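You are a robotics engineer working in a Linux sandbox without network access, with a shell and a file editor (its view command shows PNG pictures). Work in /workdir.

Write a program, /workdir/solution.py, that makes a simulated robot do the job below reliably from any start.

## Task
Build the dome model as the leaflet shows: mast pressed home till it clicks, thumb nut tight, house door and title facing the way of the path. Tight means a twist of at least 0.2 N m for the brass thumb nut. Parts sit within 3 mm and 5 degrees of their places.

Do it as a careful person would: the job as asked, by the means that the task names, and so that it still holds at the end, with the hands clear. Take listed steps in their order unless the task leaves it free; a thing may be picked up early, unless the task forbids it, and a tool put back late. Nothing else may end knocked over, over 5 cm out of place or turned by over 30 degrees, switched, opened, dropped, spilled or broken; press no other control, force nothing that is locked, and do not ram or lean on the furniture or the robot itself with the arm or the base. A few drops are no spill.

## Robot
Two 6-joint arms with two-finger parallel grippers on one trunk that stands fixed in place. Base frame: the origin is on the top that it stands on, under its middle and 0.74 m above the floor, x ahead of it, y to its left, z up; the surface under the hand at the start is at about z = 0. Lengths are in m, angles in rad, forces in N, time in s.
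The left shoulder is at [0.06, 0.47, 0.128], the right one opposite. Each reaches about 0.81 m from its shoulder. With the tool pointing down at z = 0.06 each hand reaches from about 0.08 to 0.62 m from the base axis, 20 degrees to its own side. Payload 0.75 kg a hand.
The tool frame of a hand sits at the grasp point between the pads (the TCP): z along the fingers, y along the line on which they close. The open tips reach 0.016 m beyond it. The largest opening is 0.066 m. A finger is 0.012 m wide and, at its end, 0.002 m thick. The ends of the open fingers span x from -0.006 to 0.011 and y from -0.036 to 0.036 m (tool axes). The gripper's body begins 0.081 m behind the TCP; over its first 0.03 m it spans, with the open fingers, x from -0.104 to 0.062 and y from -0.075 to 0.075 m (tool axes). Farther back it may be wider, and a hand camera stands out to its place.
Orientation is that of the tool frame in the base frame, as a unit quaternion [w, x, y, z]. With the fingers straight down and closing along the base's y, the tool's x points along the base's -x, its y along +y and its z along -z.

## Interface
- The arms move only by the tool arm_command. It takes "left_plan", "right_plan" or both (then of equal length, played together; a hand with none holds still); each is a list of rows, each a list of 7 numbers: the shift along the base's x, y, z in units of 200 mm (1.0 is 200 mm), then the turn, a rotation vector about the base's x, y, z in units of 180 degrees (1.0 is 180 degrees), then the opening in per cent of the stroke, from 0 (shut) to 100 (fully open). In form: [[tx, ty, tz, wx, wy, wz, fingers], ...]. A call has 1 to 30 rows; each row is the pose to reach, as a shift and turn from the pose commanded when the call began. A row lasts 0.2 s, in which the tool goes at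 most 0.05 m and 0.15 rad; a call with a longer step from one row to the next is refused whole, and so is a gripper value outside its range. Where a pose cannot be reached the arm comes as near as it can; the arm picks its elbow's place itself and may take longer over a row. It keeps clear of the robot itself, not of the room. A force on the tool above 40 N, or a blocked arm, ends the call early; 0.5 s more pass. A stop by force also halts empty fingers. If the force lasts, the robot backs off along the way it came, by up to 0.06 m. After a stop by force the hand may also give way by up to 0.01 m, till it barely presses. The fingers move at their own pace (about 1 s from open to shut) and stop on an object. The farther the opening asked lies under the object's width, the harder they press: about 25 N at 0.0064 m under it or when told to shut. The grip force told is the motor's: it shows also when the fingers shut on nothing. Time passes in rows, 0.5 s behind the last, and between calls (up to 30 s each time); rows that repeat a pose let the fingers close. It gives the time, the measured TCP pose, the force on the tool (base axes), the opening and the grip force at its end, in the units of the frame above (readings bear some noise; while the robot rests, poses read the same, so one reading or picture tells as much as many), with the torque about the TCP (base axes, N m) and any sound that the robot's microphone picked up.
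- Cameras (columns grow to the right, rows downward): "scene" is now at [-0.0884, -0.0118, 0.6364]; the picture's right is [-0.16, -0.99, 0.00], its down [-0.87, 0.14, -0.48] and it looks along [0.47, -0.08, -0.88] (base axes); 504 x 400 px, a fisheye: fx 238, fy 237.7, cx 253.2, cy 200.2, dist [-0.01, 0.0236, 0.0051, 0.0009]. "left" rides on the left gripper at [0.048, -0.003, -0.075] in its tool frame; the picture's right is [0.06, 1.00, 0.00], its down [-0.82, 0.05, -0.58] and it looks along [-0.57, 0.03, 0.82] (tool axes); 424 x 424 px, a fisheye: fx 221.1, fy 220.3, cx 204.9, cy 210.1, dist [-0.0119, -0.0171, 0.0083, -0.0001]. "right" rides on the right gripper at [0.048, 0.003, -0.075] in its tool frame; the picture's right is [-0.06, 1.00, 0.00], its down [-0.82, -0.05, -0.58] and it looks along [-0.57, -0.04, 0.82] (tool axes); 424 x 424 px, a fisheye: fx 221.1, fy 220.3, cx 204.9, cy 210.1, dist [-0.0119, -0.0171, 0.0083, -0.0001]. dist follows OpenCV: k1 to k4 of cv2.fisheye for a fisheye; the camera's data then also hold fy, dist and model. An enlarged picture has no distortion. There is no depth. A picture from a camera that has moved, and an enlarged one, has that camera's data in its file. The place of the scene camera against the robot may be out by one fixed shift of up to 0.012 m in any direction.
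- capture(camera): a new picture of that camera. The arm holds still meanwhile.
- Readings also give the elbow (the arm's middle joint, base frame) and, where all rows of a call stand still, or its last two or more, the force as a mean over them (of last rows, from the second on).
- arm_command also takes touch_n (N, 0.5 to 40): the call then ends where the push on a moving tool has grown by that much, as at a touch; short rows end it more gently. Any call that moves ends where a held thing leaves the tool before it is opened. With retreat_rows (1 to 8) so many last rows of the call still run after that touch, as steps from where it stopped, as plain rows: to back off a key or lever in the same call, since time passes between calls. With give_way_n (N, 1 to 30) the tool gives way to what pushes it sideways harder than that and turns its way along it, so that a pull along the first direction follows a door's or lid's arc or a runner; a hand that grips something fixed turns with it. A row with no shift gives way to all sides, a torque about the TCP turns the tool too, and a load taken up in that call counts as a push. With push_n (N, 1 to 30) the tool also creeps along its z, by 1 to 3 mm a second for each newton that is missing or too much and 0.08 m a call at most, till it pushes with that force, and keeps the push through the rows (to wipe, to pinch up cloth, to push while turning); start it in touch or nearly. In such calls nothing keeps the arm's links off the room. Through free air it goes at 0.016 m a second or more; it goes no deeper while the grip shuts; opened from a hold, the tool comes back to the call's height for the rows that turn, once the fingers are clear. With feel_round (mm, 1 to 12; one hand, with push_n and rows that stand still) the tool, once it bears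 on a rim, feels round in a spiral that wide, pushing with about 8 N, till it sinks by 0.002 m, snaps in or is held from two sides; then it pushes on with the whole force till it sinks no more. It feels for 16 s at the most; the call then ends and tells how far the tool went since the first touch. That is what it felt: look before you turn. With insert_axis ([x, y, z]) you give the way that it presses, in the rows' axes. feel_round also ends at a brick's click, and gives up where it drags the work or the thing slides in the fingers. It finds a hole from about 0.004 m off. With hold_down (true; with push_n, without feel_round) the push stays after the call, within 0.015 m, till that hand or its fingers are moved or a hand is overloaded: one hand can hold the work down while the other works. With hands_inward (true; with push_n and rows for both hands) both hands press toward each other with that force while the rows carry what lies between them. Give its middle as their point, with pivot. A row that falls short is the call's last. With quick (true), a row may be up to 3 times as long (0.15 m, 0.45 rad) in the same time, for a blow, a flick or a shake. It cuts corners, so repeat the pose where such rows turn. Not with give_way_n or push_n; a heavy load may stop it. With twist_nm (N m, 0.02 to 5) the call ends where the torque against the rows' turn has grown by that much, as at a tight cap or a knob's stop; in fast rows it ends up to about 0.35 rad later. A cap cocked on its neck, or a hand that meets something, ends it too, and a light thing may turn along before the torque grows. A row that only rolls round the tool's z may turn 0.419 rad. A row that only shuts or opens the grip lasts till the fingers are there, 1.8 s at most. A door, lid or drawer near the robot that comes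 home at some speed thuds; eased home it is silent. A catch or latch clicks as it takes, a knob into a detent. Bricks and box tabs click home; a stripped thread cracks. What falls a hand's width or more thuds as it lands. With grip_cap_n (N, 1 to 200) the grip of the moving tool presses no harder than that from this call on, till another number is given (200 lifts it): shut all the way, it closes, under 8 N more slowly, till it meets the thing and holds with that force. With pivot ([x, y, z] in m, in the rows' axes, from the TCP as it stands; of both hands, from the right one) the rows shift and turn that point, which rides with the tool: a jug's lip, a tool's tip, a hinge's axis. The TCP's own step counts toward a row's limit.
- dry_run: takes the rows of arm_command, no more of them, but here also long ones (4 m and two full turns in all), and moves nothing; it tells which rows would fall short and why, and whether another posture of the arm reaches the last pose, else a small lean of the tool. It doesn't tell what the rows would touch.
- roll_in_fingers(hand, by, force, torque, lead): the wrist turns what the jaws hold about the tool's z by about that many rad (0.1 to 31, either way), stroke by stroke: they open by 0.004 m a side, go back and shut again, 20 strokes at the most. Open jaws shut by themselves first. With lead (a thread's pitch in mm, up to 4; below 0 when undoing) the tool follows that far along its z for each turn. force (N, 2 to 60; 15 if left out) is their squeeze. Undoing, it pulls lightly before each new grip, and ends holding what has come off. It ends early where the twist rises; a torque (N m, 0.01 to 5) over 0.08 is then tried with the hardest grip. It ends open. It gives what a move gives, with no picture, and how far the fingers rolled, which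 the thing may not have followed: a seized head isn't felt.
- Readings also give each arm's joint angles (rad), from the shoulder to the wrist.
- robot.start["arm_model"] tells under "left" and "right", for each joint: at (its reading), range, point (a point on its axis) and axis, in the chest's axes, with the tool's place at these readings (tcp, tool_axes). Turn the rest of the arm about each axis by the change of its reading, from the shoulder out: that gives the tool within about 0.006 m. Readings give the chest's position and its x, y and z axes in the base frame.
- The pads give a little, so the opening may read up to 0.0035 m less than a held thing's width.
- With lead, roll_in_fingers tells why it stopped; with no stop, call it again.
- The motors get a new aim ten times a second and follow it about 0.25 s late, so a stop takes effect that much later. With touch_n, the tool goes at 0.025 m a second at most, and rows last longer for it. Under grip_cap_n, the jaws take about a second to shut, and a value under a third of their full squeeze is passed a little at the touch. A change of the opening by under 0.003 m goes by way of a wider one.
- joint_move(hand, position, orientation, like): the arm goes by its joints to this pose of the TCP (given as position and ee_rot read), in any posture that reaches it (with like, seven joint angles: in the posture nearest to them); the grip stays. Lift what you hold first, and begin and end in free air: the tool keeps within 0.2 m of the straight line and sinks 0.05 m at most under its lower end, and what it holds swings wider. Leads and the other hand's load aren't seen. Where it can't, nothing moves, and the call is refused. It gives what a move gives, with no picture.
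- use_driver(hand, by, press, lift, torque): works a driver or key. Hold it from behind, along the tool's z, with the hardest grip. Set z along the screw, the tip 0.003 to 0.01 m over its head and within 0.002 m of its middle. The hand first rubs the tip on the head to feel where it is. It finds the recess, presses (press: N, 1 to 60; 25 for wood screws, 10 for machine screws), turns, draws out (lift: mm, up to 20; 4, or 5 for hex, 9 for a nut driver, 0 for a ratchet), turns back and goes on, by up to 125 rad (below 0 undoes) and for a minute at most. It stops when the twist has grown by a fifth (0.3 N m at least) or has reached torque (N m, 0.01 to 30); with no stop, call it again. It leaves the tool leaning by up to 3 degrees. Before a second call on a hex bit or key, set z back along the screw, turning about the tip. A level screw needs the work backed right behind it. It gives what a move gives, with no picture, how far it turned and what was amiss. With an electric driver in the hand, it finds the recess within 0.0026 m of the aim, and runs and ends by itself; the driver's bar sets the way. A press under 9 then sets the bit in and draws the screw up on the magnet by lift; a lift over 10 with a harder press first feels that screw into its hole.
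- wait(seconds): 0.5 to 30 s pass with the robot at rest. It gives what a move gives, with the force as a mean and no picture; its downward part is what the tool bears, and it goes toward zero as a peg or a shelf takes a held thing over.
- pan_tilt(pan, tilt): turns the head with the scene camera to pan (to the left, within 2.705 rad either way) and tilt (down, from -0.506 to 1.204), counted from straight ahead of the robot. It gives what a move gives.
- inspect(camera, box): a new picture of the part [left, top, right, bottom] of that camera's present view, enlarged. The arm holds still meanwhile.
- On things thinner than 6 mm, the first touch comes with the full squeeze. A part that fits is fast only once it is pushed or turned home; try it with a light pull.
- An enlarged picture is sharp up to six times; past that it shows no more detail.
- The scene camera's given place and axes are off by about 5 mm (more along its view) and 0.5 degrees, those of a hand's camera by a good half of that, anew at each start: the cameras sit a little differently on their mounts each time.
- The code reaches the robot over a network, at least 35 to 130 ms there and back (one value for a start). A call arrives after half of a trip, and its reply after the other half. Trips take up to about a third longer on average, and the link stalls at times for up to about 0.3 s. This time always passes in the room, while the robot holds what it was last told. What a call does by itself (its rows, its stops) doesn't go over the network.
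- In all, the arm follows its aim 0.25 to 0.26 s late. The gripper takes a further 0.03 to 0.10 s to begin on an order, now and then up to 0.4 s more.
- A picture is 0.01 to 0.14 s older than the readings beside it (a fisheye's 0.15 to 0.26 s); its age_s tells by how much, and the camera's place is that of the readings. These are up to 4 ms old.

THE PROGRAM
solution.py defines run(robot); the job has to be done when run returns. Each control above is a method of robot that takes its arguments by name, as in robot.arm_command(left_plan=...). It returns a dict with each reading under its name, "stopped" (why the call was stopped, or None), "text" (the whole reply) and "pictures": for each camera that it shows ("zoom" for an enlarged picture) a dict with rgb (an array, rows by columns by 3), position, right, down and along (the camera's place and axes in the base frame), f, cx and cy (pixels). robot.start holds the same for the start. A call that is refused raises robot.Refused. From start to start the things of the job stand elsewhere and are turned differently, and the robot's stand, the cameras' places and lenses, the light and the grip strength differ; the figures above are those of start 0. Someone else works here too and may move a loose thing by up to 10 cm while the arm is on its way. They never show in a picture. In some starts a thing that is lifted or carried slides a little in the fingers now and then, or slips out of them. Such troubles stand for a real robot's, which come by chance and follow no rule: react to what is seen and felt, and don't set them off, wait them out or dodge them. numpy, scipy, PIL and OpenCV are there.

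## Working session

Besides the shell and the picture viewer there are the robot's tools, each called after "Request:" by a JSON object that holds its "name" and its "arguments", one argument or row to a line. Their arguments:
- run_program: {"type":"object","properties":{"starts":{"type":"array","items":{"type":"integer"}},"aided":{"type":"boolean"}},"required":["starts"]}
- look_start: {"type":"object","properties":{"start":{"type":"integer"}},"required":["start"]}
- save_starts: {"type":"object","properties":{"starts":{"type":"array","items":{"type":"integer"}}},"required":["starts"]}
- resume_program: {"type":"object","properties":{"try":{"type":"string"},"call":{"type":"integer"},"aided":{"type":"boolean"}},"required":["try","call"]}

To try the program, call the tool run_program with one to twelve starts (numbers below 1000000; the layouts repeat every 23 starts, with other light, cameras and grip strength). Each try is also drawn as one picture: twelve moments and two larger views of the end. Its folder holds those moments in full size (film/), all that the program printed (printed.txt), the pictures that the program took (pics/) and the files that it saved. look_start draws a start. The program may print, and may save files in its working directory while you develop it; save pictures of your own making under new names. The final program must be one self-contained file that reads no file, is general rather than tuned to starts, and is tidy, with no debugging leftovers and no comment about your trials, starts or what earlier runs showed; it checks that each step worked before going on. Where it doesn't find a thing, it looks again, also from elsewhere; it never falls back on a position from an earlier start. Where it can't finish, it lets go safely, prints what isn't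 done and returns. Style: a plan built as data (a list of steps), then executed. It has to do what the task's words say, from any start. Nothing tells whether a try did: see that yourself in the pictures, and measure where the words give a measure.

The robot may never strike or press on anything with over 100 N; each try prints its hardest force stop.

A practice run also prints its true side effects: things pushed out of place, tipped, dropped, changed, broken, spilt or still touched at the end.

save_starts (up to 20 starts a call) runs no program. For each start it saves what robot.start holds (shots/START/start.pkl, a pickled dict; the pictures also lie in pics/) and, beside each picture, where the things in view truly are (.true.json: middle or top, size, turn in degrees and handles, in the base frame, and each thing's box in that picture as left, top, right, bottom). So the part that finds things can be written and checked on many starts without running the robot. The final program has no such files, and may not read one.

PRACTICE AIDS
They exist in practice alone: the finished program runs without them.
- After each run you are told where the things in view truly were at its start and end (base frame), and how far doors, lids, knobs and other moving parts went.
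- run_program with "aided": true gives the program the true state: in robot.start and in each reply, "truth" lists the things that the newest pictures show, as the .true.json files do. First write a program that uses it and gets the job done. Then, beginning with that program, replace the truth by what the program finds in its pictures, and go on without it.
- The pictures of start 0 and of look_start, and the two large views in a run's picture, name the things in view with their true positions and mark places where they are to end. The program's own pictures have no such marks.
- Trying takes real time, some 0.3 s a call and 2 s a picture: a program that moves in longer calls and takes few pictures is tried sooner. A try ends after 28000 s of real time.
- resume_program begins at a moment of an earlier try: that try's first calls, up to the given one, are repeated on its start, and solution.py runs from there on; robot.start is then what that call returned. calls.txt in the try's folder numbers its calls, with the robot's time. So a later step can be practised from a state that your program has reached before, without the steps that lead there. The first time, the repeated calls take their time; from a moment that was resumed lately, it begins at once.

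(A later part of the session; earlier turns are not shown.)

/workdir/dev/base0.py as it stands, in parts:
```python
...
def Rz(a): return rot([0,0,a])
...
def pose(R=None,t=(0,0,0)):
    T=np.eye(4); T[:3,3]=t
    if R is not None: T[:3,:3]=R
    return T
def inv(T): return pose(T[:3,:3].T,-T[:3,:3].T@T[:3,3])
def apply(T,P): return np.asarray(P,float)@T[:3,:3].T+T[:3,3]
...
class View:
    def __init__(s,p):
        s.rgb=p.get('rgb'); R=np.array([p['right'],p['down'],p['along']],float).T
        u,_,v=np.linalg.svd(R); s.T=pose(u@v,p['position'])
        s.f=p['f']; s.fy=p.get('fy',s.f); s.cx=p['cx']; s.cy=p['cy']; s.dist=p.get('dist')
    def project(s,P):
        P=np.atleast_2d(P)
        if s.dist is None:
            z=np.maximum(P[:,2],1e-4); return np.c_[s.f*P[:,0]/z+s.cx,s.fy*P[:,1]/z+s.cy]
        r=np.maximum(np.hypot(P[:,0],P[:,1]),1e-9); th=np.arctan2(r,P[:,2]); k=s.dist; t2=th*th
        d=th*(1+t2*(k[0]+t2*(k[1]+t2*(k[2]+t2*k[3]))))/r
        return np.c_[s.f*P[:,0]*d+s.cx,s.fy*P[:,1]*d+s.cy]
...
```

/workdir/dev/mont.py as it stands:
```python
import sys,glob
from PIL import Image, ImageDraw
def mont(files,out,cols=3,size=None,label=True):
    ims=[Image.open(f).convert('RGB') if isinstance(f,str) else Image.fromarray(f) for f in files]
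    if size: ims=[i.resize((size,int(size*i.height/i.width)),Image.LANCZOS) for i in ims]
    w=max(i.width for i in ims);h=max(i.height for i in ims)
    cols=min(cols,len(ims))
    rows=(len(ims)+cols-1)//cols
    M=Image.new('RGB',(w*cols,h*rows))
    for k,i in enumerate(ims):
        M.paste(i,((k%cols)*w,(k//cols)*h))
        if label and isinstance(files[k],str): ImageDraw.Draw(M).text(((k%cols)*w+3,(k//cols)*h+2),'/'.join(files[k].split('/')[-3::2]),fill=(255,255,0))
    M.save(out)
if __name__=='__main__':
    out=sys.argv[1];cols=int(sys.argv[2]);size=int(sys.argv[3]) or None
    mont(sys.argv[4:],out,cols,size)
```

View /workdir/v/a.png

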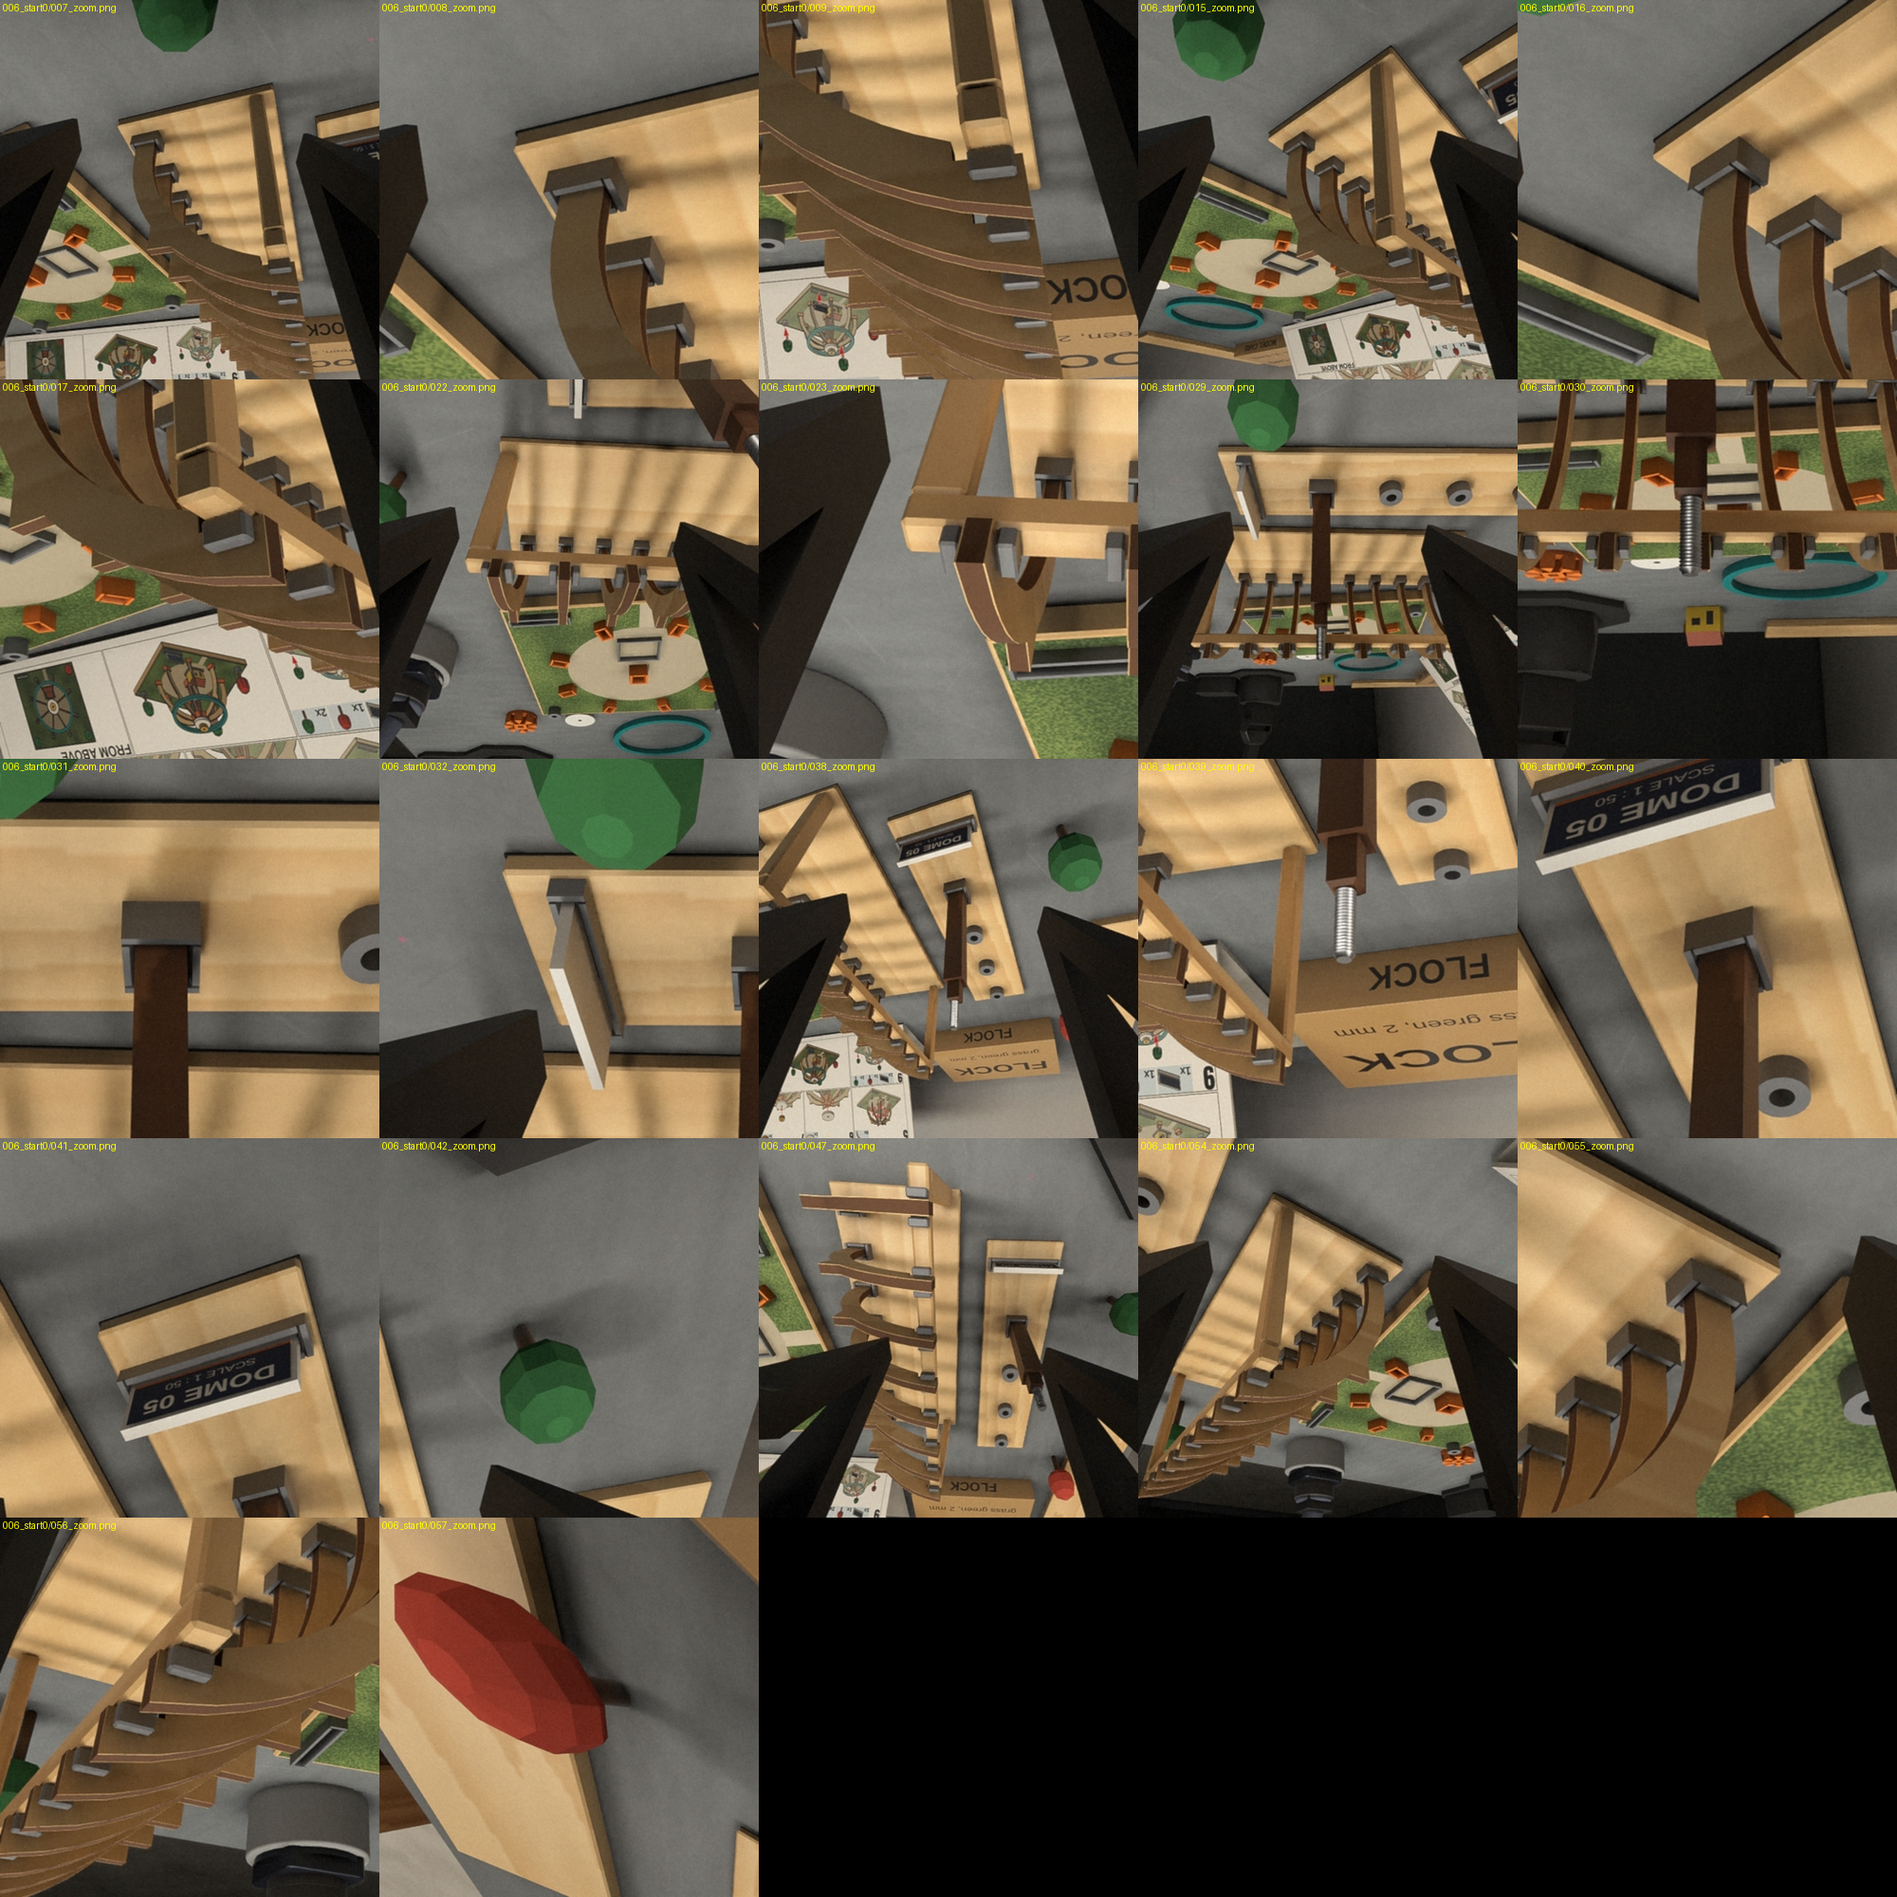

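```bash
cd /workdir; cat > dev/ortho.py <<'EOF'
import sys,json,glob; sys.path.insert(0,'/workdir/dev')
from base0 import *
from PIL import Image
def load(run,n,cam=None):
    f=glob.glob(f'/workdir/runs/{run:03d}_*/pics/{n:03d}_{cam or "*"}.png')[0]
    p=json.load(open(f[:-4]+'.json')); p['rgb']=np.array(Image.open(f).convert('RGB')); return View(p)
def ortho(v,Tcam,F,xr,yr,res,grid=0.01):
    xs=np.arange(xr[0],xr[1],res); ys=np.arange(yr[1],yr[0],-res)
    X,Y=np.meshgrid(xs,ys); P=apply(inv(Tcam)@F,np.c_[X.ravel(),Y.ravel(),np.zeros(X.size)])
    uv=v.project(P).astype(np.float32).reshape(*X.shape,2)
    im=cv2.remap(v.rgb,uv[...,0],uv[...,1],cv2.INTER_CUBIC)
    o=im.copy()
    for x in np.arange(np.ceil(xr[0]/grid),xr[1]/grid)*grid:
        c=int(round((x-xr[0])/res)); cv2.line(o,(c,0),(c,len(ys)),(255,255,255),1)
    for y in np.arange(np.ceil(yr[0]/grid),yr[1]/grid)*grid:
        c=int(round((yr[1]-y)/res)); cv2.line(o,(0,c),(len(xs),c),(255,255,255),1)
    im=cv2.addWeighted(im,0.8,o,0.2,0)
    for x in np.arange(np.ceil(xr[0]/grid),xr[1]/grid)*grid:
        cv2.putText(im,f'{x*1000:.0f}',(int(round((x-xr[0])/res))-8,10),0,0.35,(255,255,0))
    for y in np.arange(np.ceil(yr[0]/grid),yr[1]/grid)*grid:
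        cv2.putText(im,f'{y*1000:.0f}',(0,int(round((yr[1]-y)/res))+3),0,0.35,(255,255,0))
    return im
EOF
python3 - <<'EOF'
import sys; sys.path.insert(0,'/workdir/dev')
from ortho import *
from mont import mont
v=load(4,17); B=pose(Rz(-173*D),[0.285,-0.021,0.018])
mont([ortho(v,v.T,B,(-.17,.17),(-.17,.17),0.0004,0.02)],'v/a.png')
print(v.f,v.cx,v.cy)
EOF
```

```text
943.8 309.2 252.8
```

View /workdir/v/a.png

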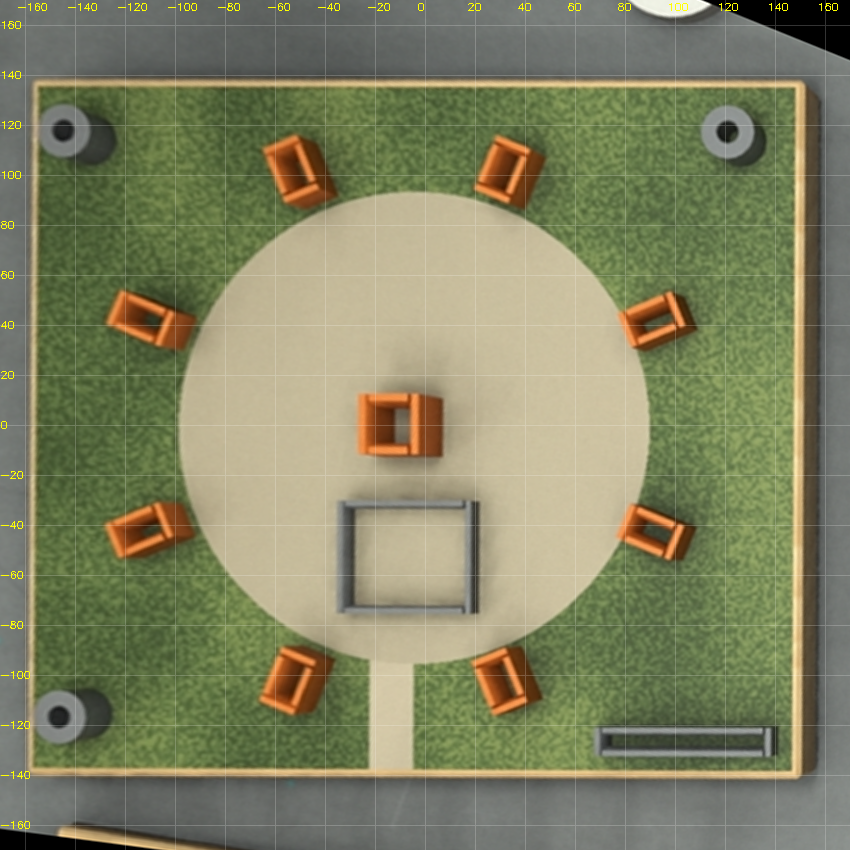

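```bash
cd /workdir; mkdir -p src; cat > src/10_geometry.py <<'EOF'
import itertools

import cv2
import numpy as np
from scipy.spatial.transform import Rotation

MM = 0.001
DEG = np.pi / 180
UP = np.array([0.0, 0.0, 1.0])


# ---------------------------------------------------------------- geometry

def rot(vector):
    return cv2.Rodrigues(np.asarray(vector, float))[0]


def rotvec(R):
    return Rotation.from_matrix(R[:3, :3]).as_rotvec()


def pose(R=None, t=(0, 0, 0)):
    T = np.eye(4)
    T[:3, 3] = t
    if R is not None:
        T[:3, :3] = R[:3, :3]
    return T


def shift(x=0.0, y=0.0, z=0.0):
    return pose(None, (x, y, z))


def turn_x(angle):
    return pose(rot((angle, 0, 0)))


def turn_y(angle):
    return pose(rot((0, angle, 0)))


def turn_z(angle):
    return pose(rot((0, 0, angle)))


def inv(T):
    return pose(T[:3, :3].T, -T[:3, :3].T @ T[:3, 3])


def apply(T, points):
    return np.asarray(points, float) @ T[:3, :3].T + T[:3, 3]


def nudge(six):
    """The pose of a shift (first three numbers) and a rotation vector (last three)."""
    return pose(rot(six[3:]), six[:3])


def six_of(T):
    return np.r_[T[:3, 3], rotvec(T)]


def norm(v):
    return float(np.linalg.norm(v))


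def unit(v):
    v = np.asarray(v, float)
    return v / np.maximum(np.linalg.norm(v, axis=-1, keepdims=True), 1e-12)


def wrap(angle, period=2 * np.pi):
    return (angle + period / 2) % period - period / 2


def heading(v):
    return float(np.arctan2(v[1], v[0]))


def angle_between(a, b):
    return float(np.arccos(np.clip(unit(a) @ unit(b), -1, 1)))


def swing(a, b):
    """The smallest rotation that takes direction a to direction b."""
    return rot(unit(np.cross(a, b)) * angle_between(a, b))


def spread(xy, z, tilt, yaw):
    """Standard deviations of a pose in its own axes, given in mm and degrees."""
    return np.array([xy * MM, xy * MM, z * MM, tilt * DEG, tilt * DEG, yaw * DEG])
EOF
cat > src/20_shapes.py <<'EOF'


# ---------------------------------------------------------------- shapes (all sizes in mm)

PAINT = {
    "table": (118, 121, 119), "lawn": (98, 122, 66), "sand": (196, 183, 150), "pine": (228, 186, 125),
    "orange": (236, 126, 58), "grey": (122, 122, 124), "ply": (205, 155, 92), "burnt": (128, 88, 62),
    "walnut": (132, 78, 50), "steel": (235, 235, 232), "white": (225, 224, 212), "brass": (130, 94, 28),
    "teal": (44, 140, 130), "yellow": (190, 160, 40), "roof": (180, 96, 70), "dark": (34, 34, 36),
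    "navy": (50, 54, 84), "green": (66, 130, 68), "red": (190, 62, 48), "black": (30, 29, 27),
}


class Shape:
    """A surface of flat convex faces, each a pair of corner points and paint."""

    def __init__(self, faces):
        tris, paints, found = [], [], {}
        for corners, paint in faces:
            corners = np.asarray(corners, float) * MM
            normal = unit(np.cross(corners, np.roll(corners, -1, 0)).sum(0))
            for i in range(1, len(corners) - 1):
                tris.append(corners[[0, i, i + 1]])
                paints.append(PAINT[paint])
            for a, b in zip(corners, np.roll(corners, -1, 0)):
                key = frozenset((tuple(np.round(a, 7)), tuple(np.round(b, 7))))
                if len(key) == 2:
                    found.setdefault(key, (a, b, []))[2].append((corners.mean(0), normal, paint))
        self.tris, self.paints = np.array(tris), np.array(paints, float)
        edges = list(found.values())
        self.ends = np.array([(a, b) for a, b, _ in edges])
        self.wings = np.array([(f[0][0], f[-1][0]) for _, _, f in edges])
        self.sharp = np.array([len(f) != 2 or f[0][2] != f[1][2] or abs(f[0][1] @ f[1][1]) < 0.87
                               for _, _, f in edges])
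        self.points = np.unique(np.round(self.tris.reshape(-1, 3), 5), axis=0)


def rectangle(width, depth, z):
    return np.array([(-1, -1, 0), (1, -1, 0), (1, 1, 0), (-1, 1, 0)]) * (width / 2, depth / 2, 0) + (0, 0, z)


def circle(radius, z, sides=32):
    a = np.arange(sides) * 2 * np.pi / sides
    return np.c_[radius * np.cos(a), radius * np.sin(a), np.full(sides, z)]


def loft(rings, paint, capped=True):
    """The faces that join a row of rings; paint is one name, or one for each band."""
    paints = [paint] * (len(rings) - 1) if isinstance(paint, str) else paint
    faces = [(rings[0], paints[0]), (rings[-1], paints[-1])] if capped else []
    for low, high, band in zip(rings, rings[1:], paints):
        faces += [([low[i - 1], low[i], high[i], high[i - 1]], band) for i in range(len(low))]
    return faces


def block(width, depth, low, high, paint):
    return loft([rectangle(width, depth, low), rectangle(width, depth, high)], paint)


def tube(outer, inner, low, high, paint, sides=32, bore=None):
    rings = [circle(r, z, sides) for r, z in ((outer, low), (outer, high), (inner, high), (inner, low), (outer, low))]
    return loft(rings, [paint, paint, bore or paint, paint], capped=False)


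def pocket(width, depth, wall, height, bevel, paint):
    """Four walls round a rectangular hole whose mouth is bevelled."""
    sizes = ((wall, 0), (wall, height), (bevel, height), (0, height - bevel), (0, 0))
    return loft([rectangle(width + 2 * e, depth + 2 * e, z) for e, z in sizes], paint, capped=False)


def put(faces, x=0.0, y=0.0, z=0.0, yaw=0.0):
    T = shift(x, y, z) @ turn_z(yaw * DEG)
    return [(apply(T, corners), paint) for corners, paint in faces]
EOF
cat > src/30_fit.py <<'EOF'


# ---------------------------------------------------------------- fitting shapes to pictures

class Body:
    """A rigid thing with a pose in the frame of its parent (none: the world, whose z = 0 is the table)."""

    def __init__(self, name, shape=None, T=None, parent=None):
        self.name, self.shape, self.parent = name, shape, parent
        self.T = np.eye(4) if T is None else T

    @property
    def world(self):
        return self.T if self.parent is None else self.parent.world @ self.T

    @property
    def at(self):
        return self.world[:3, 3]

    def chain(self):
        return [self] + (self.parent.chain() if self.parent else [])

    def attach(self, parent, world=None):
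        world = self.world if world is None else world
        self.parent, self.T = parent, inv(parent.world) @ world if parent else world


class View:
    """A picture with its lens; eye is the body that stands for the camera."""

    def __init__(self, picture, eye):
        self.rgb, self.eye = np.ascontiguousarray(picture["rgb"]), eye
        self.focal = np.array([picture["f"], picture.get("fy", picture["f"])], float)
        self.centre = np.array([picture["cx"], picture["cy"]], float)
        self.dist = picture.get("dist")
        self.size = np.array(self.rgb.shape[1::-1])
        self.smooth = cv2.GaussianBlur(self.rgb.astype(np.float32), (0, 0), 0.7)

    def _bend(self, angle):
        return 1 + sum(k * angle ** (2 * i + 2) for i, k in enumerate(self.dist))

    def project(self, points):
        """Pixels of points that are given in the camera's axes."""
        if self.dist is None:
            return points[..., :2] / np.maximum(points[..., 2:], 1e-4) * self.focal + self.centre
        off = np.maximum(np.linalg.norm(points[..., :2], axis=-1, keepdims=True), 1e-9)
        angle = np.minimum(np.arctan2(off, points[..., 2:]), 1.4)
        return points[..., :2] / off * angle * self._bend(angle) * self.focal + self.centre

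    def rays(self, pixels):
        flat = (np.asarray(pixels, float) - self.centre) / self.focal
        if self.dist is None:
            return unit(np.concatenate([flat, np.ones_like(flat[..., :1])], -1))
        angle = off = np.linalg.norm(flat, axis=-1, keepdims=True)
        for _ in range(6):
            angle = off / self._bend(np.minimum(angle, 1.4))
        return np.concatenate([unit(flat) * np.sin(angle), np.cos(angle)], -1)

    def pixels(self, points):
        return self.project(apply(inv(self.eye.world), points))

    def on_level(self, pixels, z):
        """Where the rays of these pixels meet the level z of the world."""
        T = self.eye.world
        rays = self.rays(pixels) @ T[:3, :3].T
        return T[:3, 3] + rays * (z - T[2, 3]) / np.minimum(rays[..., 2:], -1e-3)

    def inside(self, pixels, margin=3):
        ok = ((pixels > margin) & (pixels < self.size - 1 - margin)).all(-1)
        return ok & (np.linalg.norm((pixels - self.centre) / self.focal, axis=-1) < (1.0 if self.dist is not None else 1.7))

    def colours(self, pixels):
        grid = np.asarray(pixels, np.float32).reshape(len(pixels), -1, 2)
        taken = cv2.remap(self.smooth, grid, None, cv2.INTER_LINEAR, borderMode=cv2.BORDER_REPLICATE)
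        return taken.reshape(*np.shape(pixels)[:-1], 3)


def first_hits(tris, rays):
    """For each ray from the origin, the distance to the nearest triangle and its index (-1: none)."""
    sides = np.cross(np.roll(tris, -1, 1), np.roll(tris, -2, 1))
    volume = (tris[:, 0] * sides[:, 0]).sum(1)
    usable = (np.abs(volume) > 1e-16) & (tris[..., 2] > 0).any(1)
    sides /= np.where(usable, volume, 1)[:, None, None]
    flat = tris[..., :2] / np.maximum(tris[..., 2:], 1e-6)
    low, high = flat.min(1), flat.max(1)
    spots = rays[:, :2] / np.maximum(rays[:, 2:], 1e-6)
    nearness, index = np.zeros(len(rays)), np.full(len(rays), -1)
    splits = max(1, int(np.sqrt(len(rays) / 120)))
    for strip in np.array_split(np.argsort(spots[:, 0]), splits):
        for tile in np.array_split(strip[np.argsort(spots[strip, 1])], splits):
            near = np.flatnonzero(usable & (high >= spots[tile].min(0)).all(1) & (low <= spots[tile].max(0)).all(1))
            if len(near):
                a, b, c = (sides[near, i] @ rays[tile].T for i in range(3))
                hit = (a + b + c) * ((a >= 0) & (b >= 0) & (c >= 0))
                nearness[tile] = hit.max(0)
                index[tile] = np.where(nearness[tile] > 0, near[hit.argmax(0)], -1)
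    return 1 / np.maximum(nearness, 1e-3), index


def tone(rgb):
    """Log brightness and two log colour ratios: steps in these do not depend on exposure or colour cast."""
    r, g, b = np.moveaxis(np.log(np.maximum(rgb, 0) + 10.0), -1, 0)
    return np.stack([(r + g + b) / 3, r - g, (r + g) / 2 - b], -1)


class Outline:
    """Points on the edges of some bodies that a view should show, with the step in tone across each."""

    def __init__(self, view, bodies, scene, most=450):
        self.view, self.bodies = view, bodies
        to_eye = inv(view.eye.world)
        found = [self._candidates(body, to_eye @ body.world, most) for body in bodies]
        self.owner = np.concatenate([np.full(len(f[0]), i) for i, f in enumerate(found)])
        self.local, self.along, self.edge = (np.concatenate(x) for x in zip(*found))
        self.step = np.zeros((len(self.owner), 3))
        if not len(self.owner):
            return
        scene = list(dict.fromkeys([*bodies, *scene]))
        tris = np.concatenate([apply(to_eye @ body.world, body.shape.tris) for body in scene])
        paints = np.concatenate([body.shape.paints for body in scene])
        normals = unit(np.cross(tris[:, 1] - tris[:, 0], tris[:, 2] - tris[:, 0]))
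        normals *= -np.sign((normals * tris[:, 0]).sum(1, keepdims=True))
        lit = paints * (0.48 + 0.52 * np.clip(normals @ to_eye[:3, 2], -0.3, 1))[:, None]
        tones = tone(np.vstack([lit, PAINT["table"]]))
        points, pixels, across = self.place()
        rays = np.concatenate([unit(points), view.rays(pixels - 1.5 * across), view.rays(pixels + 1.5 * across)])
        depth, index = (x.reshape(3, -1) for x in first_hits(tris, rays))
        self.step = tones[index[2]] - tones[index[1]]
        same = (np.abs(self.step).sum(1) < 0.01) & (np.abs((normals[index[1]] * normals[index[2]]).sum(1)) > 0.9)
        finger = (paints[index[1:]] == PAINT["black"]).all(-1) & (index[1:] >= 0)
        own = np.array([(body.shape.paints[0] == PAINT["black"]).all() for body in bodies])[self.owner]
        keep = (depth[0] > np.linalg.norm(points, axis=1) - 0.6 * MM) & ~same & (own | ~finger.any(0))
        for name in ("owner", "local", "along", "edge", "step"):
            setattr(self, name, getattr(self, name)[keep])

    def _candidates(self, body, T, most):
        shape, view = body.shape, self.view
        ends, wings = apply(T, shape.ends), apply(T, shape.wings)
        side = np.einsum("ej,ewj->ew", np.cross(ends[:, 0], ends[:, 1]), wings)
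        drawn = np.flatnonzero((shape.sharp | (side[:, 0] * side[:, 1] > 0)) & (ends[..., 2] > 0.01).any(1))
        lengths = np.arccos(np.clip((unit(ends[drawn, 0]) * unit(ends[drawn, 1])).sum(1), -1, 1)) * view.focal[0]
        marks = np.cumsum(lengths)
        spots = np.arange(1.5, marks[-1] if len(marks) else 0, 3.0)
        which = np.searchsorted(marks, spots)
        part, edge = 1 - (marks[which] - spots) / lengths[which], drawn[which]
        along = shape.ends[edge, 1] - shape.ends[edge, 0]
        local = shape.ends[edge, 0] + part[:, None] * along
        points = apply(T, local)
        seen = np.flatnonzero(view.inside(view.project(points)) & (points[:, 2] > 0.02))
        seen = seen[::len(seen) // (2 * most) + 1]
        return local[seen], unit(along[seen]), np.c_[edge, part][seen]

    def place(self):
        """The points in the camera's axes, their pixels, and the picture's direction across each edge."""
        to_eye = inv(self.view.eye.world)
        T = np.array([to_eye @ body.world for body in self.bodies])[self.owner]
        points = np.einsum("nij,nj->ni", T[:, :3, :3], self.local) + T[:, :3, 3]
        pixels = self.view.project(points)
        along = unit(self.view.project(points + 1e-5 * np.einsum("nij,nj->ni", T[:, :3, :3], self.along)) - pixels)
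        return points, pixels, along[:, ::-1] * (-1, 1)

    def search(self, pixels, across, reach, choices=4):
        """The likeliest edges in the picture across each point: their offsets in pixels and their merits."""
        steps = np.arange(-reach - 3, reach + 4)
        lines = pixels[:, None] + steps[:, None] * across[:, None]
        beside = across[:, None, ::-1] * (1, -1)
        colours = sum(self.view.colours(lines + k * beside) for k in (-1.2, 0, 1.2)) / 3
        slope = np.linalg.norm(colours[:, 3:-1] - colours[:, 1:-3], axis=2)
        before, here, after = slope[:, :-2], slope[:, 1:-1], slope[:, 2:]
        tones = tone(colours)
        seen, step = (tones[:, 5:-1] + tones[:, 6:] - tones[:, 1:-5] - tones[:, :-6]) / 2, self.step[:, None]
        colour = np.linalg.norm(step[..., 1:], axis=2, keepdims=True)
        slack = np.concatenate([0.33 + 0.3 * np.abs(step[..., :1]), 0.13 + 0.3 * colour, 0.16 + 0.3 * colour], 2)
        merit = np.exp(-0.5 * (((seen - 0.9 * step) / slack) ** 2).sum(2))
        merit *= np.clip((np.linalg.norm(seen, axis=2) - 0.06) / 0.15, 0, 1) * np.clip((here - 3) / 8, 0, 1)
        merit *= (here >= before) & (here > after) & self.view.inside(lines[:, 3:-3], 1)
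        offsets = steps[3:-3] + np.clip(0.5 * (before - after) / np.minimum(before - 2 * here + after, -1e-6), -0.5, 0.5)
        best = np.argsort(-merit, axis=1)[:, :choices]
        return np.take_along_axis(offsets, best, 1), np.take_along_axis(merit, best, 1)

    def slopes(self, points, pixels, across, free):
        """How far each point moves across its edge, in pixels, for small moves of the free bodies."""
        eye = self.view.eye.world
        push = np.stack([((self.view.project(points + 1e-6 * e) - pixels) * across).sum(1) for e in np.eye(3)], 1)
        push, places = push @ eye[:3, :3].T / 1e-6, apply(eye, points)
        columns = []
        for body in free:
            sign = np.array([body in b.chain() for b in self.bodies], float)[self.owner] - (body in self.view.eye.chain())
            T = body.world
            columns.append(sign[:, None] * np.c_[push @ T[:3, :3], np.cross(places - T[:3, 3], push) @ T[:3, :3]])
        return np.concatenate(columns, 1)


class Fit:
    """Moves the free bodies until the edges of the wanted ones lie on those in the pictures.

    free gives the standard deviations of each body's present pose; scene lists what else may hide an edge.
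    """

    def __init__(self, views, wanted, free, scene=(), reaches=(24, 8, 4), tries=6):
        self.free, self.rng = list(free), np.random.default_rng(0)
        self.sigma = np.concatenate([free[body] for body in self.free])
        first = [body.T.copy() for body in self.free]
        for stage, reach in enumerate(reaches):
            if stage < 2:
                self.outlines = [o for o in (Outline(v, wanted, scene) for v in views) if len(o.owner)]
            if not self.outlines:
                self.hit, self.owner, self.cov, self.score = np.zeros(0), np.zeros(0), np.diag(self.sigma ** 2), 0.0
                break
            moved = np.concatenate([six_of(inv(T) @ body.T) for T, body in zip(first, self.free)]) / self.sigma
            change = self._solve(reach, moved, tries if stage == 0 else 1) * self.sigma
            for body, six in zip(self.free, change.reshape(-1, 6)):
                body.T = body.T @ nudge(six)
        self.wanted = list(wanted)

    def _solve(self, reach, moved, tries):
        rows = []
        for outline in self.outlines:
            points, pixels, across = outline.place()
            rows.append((outline.slopes(points, pixels, across, self.free) * self.sigma,
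                         *outline.search(pixels, across, reach), outline.owner))
        J, offsets, merits, self.owner = (np.concatenate(x) for x in zip(*rows))
        best = None
        for attempt in range(tries):
            x = np.zeros(len(moved))
            widths = np.geomspace(max(reach * 0.5, 1.0), 0.7, 9 if reach > 5 else 4)
            if attempt:
                x = self.rng.normal(size=len(x))
                x *= min(1.0, 0.45 * reach / max(np.sqrt(np.mean((J @ x) ** 2)), 1e-9))
                widths = np.geomspace(max(reach * 0.25, 1.0), 0.7, 9)
            for width in widths:
                weights = merits * np.exp(-0.5 * ((offsets - (J @ x)[:, None]) / width) ** 2)
                weights /= weights.sum(1, keepdims=True) + 0.06
                trust = 0.15 / (width ** 2 + 0.5)
                info = trust * (J.T * weights.sum(1)) @ J + np.eye(len(x))
                x = np.linalg.solve(info, trust * J.T @ (weights * offsets).sum(1) - moved)
            near = (merits * np.exp(-0.5 * ((offsets - (J @ x)[:, None]) / 1.2) ** 2)).max(1)
            score = np.log1p(near / 0.1).sum() - 2 * ((x + moved) ** 2).sum()
            if best is None or score > best[0]:
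                best = score, x, info, near
        self.score, x, info, near = best
        self.hit = near > 0.06
        self.cov = np.linalg.inv(info) * np.outer(self.sigma, self.sigma)
        return x

    def support(self, body):
        """The share of the body's visible edges that the pictures bear out."""
        hits = self.hit[self.owner == self.wanted.index(body)]
        return float(hits.sum() / (len(hits) + 8))

    def doubt(self, body):
        """The standard deviations that are left of a free body's pose."""
        i = 6 * self.free.index(body)
        return np.sqrt(np.diag(self.cov)[i:i + 6])
EOF
cat > dev/kit.py <<'EOF'
import sys,json,glob,pickle,time,os
sys.path.insert(0,'/workdir/dev')
for _f in sorted(glob.glob('/workdir/src/[0-9]*.py')): exec(compile(open(_f).read(),_f,'exec'))
from PIL import Image
from mont import mont
np.set_printoptions(precision=2,suppress=True,linewidth=160)
def camT(p):
    R=np.array([p['right'],p['down'],p['along']],float).T; u,_,v=np.linalg.svd(R); return pose(u@v,p['position'])
def loadp(run,n,cam=None):
    f=glob.glob(f'/workdir/runs/{run:03d}_*/pics/{n:03d}_{cam or "*"}.png')[0]
    p=json.load(open(f[:-4]+'.json')); p['rgb']=np.array(Image.open(f).convert('RGB')); return p
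def load(run,n,cam=None,eye=None):
    p=loadp(run,n,cam); return View(p,eye or Body('eye',None,camT(p)))
def overlay(v,bodies,scene=(),k=2,crop=None):
    im=cv2.resize(v.rgb,None,fx=k,fy=k,interpolation=cv2.INTER_CUBIC)
    o=Outline(v,bodies,scene,most=3000)
    if len(o.owner):
        P,px,ac=o.place(); off,mer=o.search(px,ac,4)
        good=(mer*np.exp(-0.5*(off/1.2)**2)).max(1)>0.06
        for p,gd in zip(px,good):
            q=((p+0.5)*k-0.5); cv2.circle(im,(int(round(q[0]*8)),int(round(q[1]*8))),6,(0,255,255) if gd else (255,0,255),-1,cv2.LINE_AA,3)
    if crop: im=im[crop[1]*k:crop[3]*k,crop[0]*k:crop[2]*k]
    return im
def ortho(v,F,xr,yr,res,grid=10):
    xs=np.arange(xr[0],xr[1],res); ys=np.arange(yr[1],yr[0],-res)
    X,Y=np.meshgrid(xs,ys); uv=v.pixels(apply(F,np.c_[X.ravel(),Y.ravel(),np.zeros(X.size)]*MM)).astype(np.float32).reshape(*X.shape,2)
    im=cv2.remap(v.rgb,uv[...,0],uv[...,1],cv2.INTER_CUBIC); o=im.copy()
    gx=np.arange(np.ceil(xr[0]/grid),xr[1]/grid)*grid; gy=np.arange(np.ceil(yr[0]/grid),yr[1]/grid)*grid
    for x in gx: c=int(round((x-xr[0])/res)); cv2.line(o,(c,0),(c,len(ys)),(255,255,255),1)
    for y in gy: c=int(round((yr[1]-y)/res)); cv2.line(o,(0,c),(len(xs),c),(255,255,255),1)
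    im=cv2.addWeighted(im,0.8,o,0.2,0)
    for x in gx: cv2.putText(im,f'{x:.0f}',(int(round((x-xr[0])/res))-8,10),0,0.35,(255,255,0))
    for y in gy: cv2.putText(im,f'{y:.0f}',(0,int(round((yr[1]-y)/res))+3),0,0.35,(255,255,0))
    return im
def calibrate(views,builders,p,names,free,scene=(),rounds=((10,3),(6,1.5),(4,1),(3,0.7)),fixed=(),psig=3.0):
    """builders: {body: f(p)->faces}; refines p[names] and the free poses"""
    bodies=list(builders)+list(fixed); fr=list(free); first=[b.T.copy() for b in fr]; sig=np.concatenate([free[b] for b in fr]); p0=dict(p)
    def mk(q):
        cache={}
        for b,f in builders.items():
            if f not in cache: cache[f]=Shape(f(q))
        return {b:cache[f] for b,f in builders.items()}
    for reach,width in rounds:
        S=mk(p)
        for b in builders: b.shape=S[b]
        dS=[]
        for n in names:
            q=dict(p); q[n]+=0.01; S2=mk(q)
            dS.append([(S2[b].ends-b.shape.ends)/0.01 if b in builders and S2[b].ends.shape==b.shape.ends.shape else np.zeros_like(b.shape.ends) for b in bodies])
        rows=[]
        for v in views:
            o=Outline(v,bodies,scene,most=1200)
            if not len(o.owner): continue
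            P,px,ac=o.place(); off,mer=o.search(px,ac,reach); J=o.slopes(P,px,ac,fr)*sig
            R=np.array([(inv(v.eye.world)@b.world)[:3,:3] for b in bodies])[o.owner]
            Jp=np.zeros((len(P),len(names)))
            for k in range(len(names)):
                d=np.zeros((len(P),3))
                for i in range(len(bodies)):
                    m=o.owner==i; e=o.edge[m,0].astype(int); t=o.edge[m,1:]; d[m]=dS[k][i][e,0]*(1-t)+dS[k][i][e,1]*t
                Jp[:,k]=((v.project(P+0.001*np.einsum('nij,nj->ni',R,d))-px)*ac).sum(1)/0.001*psig
            rows.append((np.c_[J,Jp],off,mer))
        J,off,mer=(np.concatenate(x) for x in zip(*rows))
        moved=np.r_[np.concatenate([six_of(inv(T)@b.T) for T,b in zip(first,fr)])/sig,[(p[n]-p0[n])/psig for n in names]]
        x=np.zeros(J.shape[1])
        for w in np.geomspace(width,max(0.6,width/2),6):
            W=mer*np.exp(-0.5*((off-(J@x)[:,None])/w)**2); W/=W.sum(1,keepdims=True)+0.06; tr=0.3/(w*w+0.3)
            H=tr*(J.T*W.sum(1))@J+np.eye(len(x)); x=np.linalg.solve(H,tr*J.T@(W*off).sum(1)-moved)
        for b,s in zip(fr,(x[:len(sig)]*sig).reshape(-1,6)): b.T=b.T@nudge(s)
        for n,d in zip(names,x[len(sig):]*psig): p[n]+=d
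    sd=np.sqrt(np.diag(np.linalg.inv(H)))[len(sig):]*psig
    print('rms',np.sqrt((W*(off-(J@x)[:,None])**2).sum()/W.sum()).round(2),'inl',W.sum(1).mean().round(2),' '.join(f'{n}={p[n]:.2f}({s:.2f})' for n,s in zip(names,sd)))
    S=mk(p)
    for b in builders: b.shape=S[b]
    return p
EOF
cat > dev/c_board.py <<'EOF'
from kit import *
def board(p):
    f=block(p['W'],p['H'],-p['t'],0,'pine')+[(rectangle(p['W']-2*p['e'],p['H']-2*p['e'],p['lz']),'lawn'),(circle(p['rs'],p['lz']+0.04,64),'sand')]
    f+=put([(rectangle(p['pw'],p['H']/2-p['e']-80,p['lz']+0.02),'sand')],p['px'],-(p['H']/2-p['e']+80)/2)
    for k in range(8): f+=put(put(pocket(p['rl'],p['rw'],p['rwall'],p['rh'],p['rb'],'orange'),p['R']),yaw=22.5+45*k)
    f+=pocket(p['m'],p['m'],p['mwall'],p['mh'],p['mb'],'orange')
    f+=put(pocket(p['hw'],p['hd'],p['hwall'],p['hh'],p['hb'],'grey'),p['hx'],p['hy'])
    f+=put(pocket(p['tw'],p['td'],p['twall'],p['th'],p['tb'],'grey'),p['tx'],p['ty'])
    for k in 'abc': f+=put(tube(p['co'],p['ci'],0,p['ch'],'grey',24,'dark'),p[k+'x'],p[k+'y'])
    return f
if __name__=='__main__':
    p=dict(W=300,H=270,t=18,e=3,lz=0.02,rs=92,pw=18,px=-9,rl=15,rw=7,rwall=3.5,rh=12,rb=1.5,R=105,m=15,mwall=4,mh=18,mb=1.5,hw=45,hd=37,hwall=3,hh=5,hb=1.2,hx=0,hy=-52,tw=61,td=5,twall=3,th=7,tb=1.2,tx=109,ty=-123,co=10,ci=4,ch=12,ax=-130,ay=113,bx=130,by=113,cx=-130,cy=-113)
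    B=Body('board',Shape(board(p)),shift(0.285,-0.021,0.018)@turn_z(-173*DEG))
    groups=[(4,[17]),(5,[3,4,5]),(5,[8,9,10]),(5,[12,13,14]),(5,[18,19]),(5,[25,26]),(5,[31,32]),(5,[38,39]),(5,[45,46])]
    views=[];free={}
    for run,ns in groups:
        eye=Body('eye',None,camT(loadp(run,ns[0]))); T0=eye.T.copy(); vs=[load(run,n,eye=eye) for n in ns]
        t=time.time(); f=Fit(vs[:1],[B],{eye:spread(8,8,3,3)},reaches=(24,12,6),tries=10); f=Fit(vs[:2],[B],{eye:spread(8,8,3,3)},reaches=(12,6,4))
        print(ns,f.support(B),six_of(inv(T0)@eye.T)/spread(1,1,1,1),time.time()-t); views+=vs; free[eye]=spread(8,8,3,3)
    names=[n for n in p if n not in('W','H','lz')]
    calibrate(views,{B:board},p,names,free,rounds=((14,5),(10,3),(8,3),(6,1.5)))
    calibrate(views,{B:board},p,names+['H','lz'],free)
    pickle.dump((p,[v.eye.T for v in views]),open('/workdir/v/board.pkl','wb'))
    mont([overlay(views[i],[B],k=2) for i in (2,11,13,15)],'/workdir/v/a.png',2)
EOF
cd dev; time python3 c_board.py
```

```text
[17] 0.7615131578947368 [-3.08  5.08 20.78  0.25  0.28 -0.28] 0.08496856689453125
[3, 4, 5] 0.7649253731343284 [-7.33  5.41 -5.    3.32  3.47 -1.9 ] 0.10633182525634766
[8, 9, 10] 0.7408450704225352 [-4.44 -6.15 -4.23 -2.29  4.52 -0.37] 0.10840654373168945
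[12, 13, 14] 0.750465549348231 [ 2.34 -6.61 -2.76 -3.71  0.98 -4.09] 0.13556432723999023
[18, 19] 0.638728323699422 [-4.57 -4.87 -7.96 -1.71  3.98  0.18] 0.15408039093017578
[25, 26] 0.6297640653357531 [-3.83 -1.48 -1.82 -0.5   4.2  -0.14] 0.1454010009765625
[31, 32] 0.4746317512274959 [-4.35 -6.05 -1.95 -1.46  4.43  1.11] 0.15332365036010742
[38, 39] 0.6247739602169982 [-4.69 -1.54 -4.07 -0.15  3.86  0.58] 0.1535019874572754
[45, 46] 0.5956043956043956 [-8.63 -9.17 -6.26 -2.13  4.06  0.44] 0.1200869083404541
rms 0.72 inl 0.61 t=16.10(0.25) e=3.12(0.03) rs=91.50(0.04) pw=17.07(0.17) px=-8.20(0.09) rl=15.21(0.11) rw=7.08(0.10) rwall=3.44(0.05) rh=11.84(0.09) rb=0.67(0.08) R=105.24(0.05) m=14.62(0.05) mwall=4.09(0.03) mh=16.64(0.10) mb=-0.04(0.03) hw=46.88(0.04) hd=38.48(0.04) hwall=2.22(0.02) hh=7.53(0.06) hb=-0.00(0.02) hx=-0.08(0.02) hy=-49.56(0.03) tw=59.67(0.18) td=5.22(0.06) twall=4.21(0.05) th=9.14(0.09) tb=0.07(0.04) tx=107.46(0.13) ty=-119.77(0.06) co=10.08(0.04) ci=4.25(0.06) ch=13.53(0.16) ax=-125.79(0.10) ay=110.69(0.08) bx=126.02(0.18) by=111.19(0.17) cx=-126.02(0.21) cy=-111.25(0.22)
rms 0.55 inl 0.6 t=14.40(0.21) e=3.15(0.02) rs=91.45(0.04) pw=17.03(0.15) px=-8.20(0.08) rl=15.79(0.12) rw=7.69(0.12) rwall=3.19(0.06) rh=13.28(0.10) rb=0.64(0.07) R=105.19(0.06) m=14.39(0.05) mwall=4.19(0.03) mh=18.05(0.14) mb=0.02(0.03) hw=47.17(0.05) hd=39.02(0.06) hwall=2.10(0.02) hh=7.98(0.12) hb=0.00(0.02) hx=-0.08(0.02) hy=-49.87(0.05) tw=59.57(0.20) td=5.24(0.06) twall=4.25(0.04) th=9.19(0.30) tb=0.04(0.03) tx=107.28(0.12) ty=-119.83(0.17) co=10.11(0.04) ci=4.27(0.06) ch=14.49(0.20) ax=-125.80(0.11) ay=110.73(0.10) bx=126.16(0.21) by=111.04(0.19) cx=-126.08(0.21) cy=-111.03(0.23) H=269.97(0.11) lz=1.36(0.06)
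real	0m37.388s
user	0m38.683s
sys	0m0.622s
```

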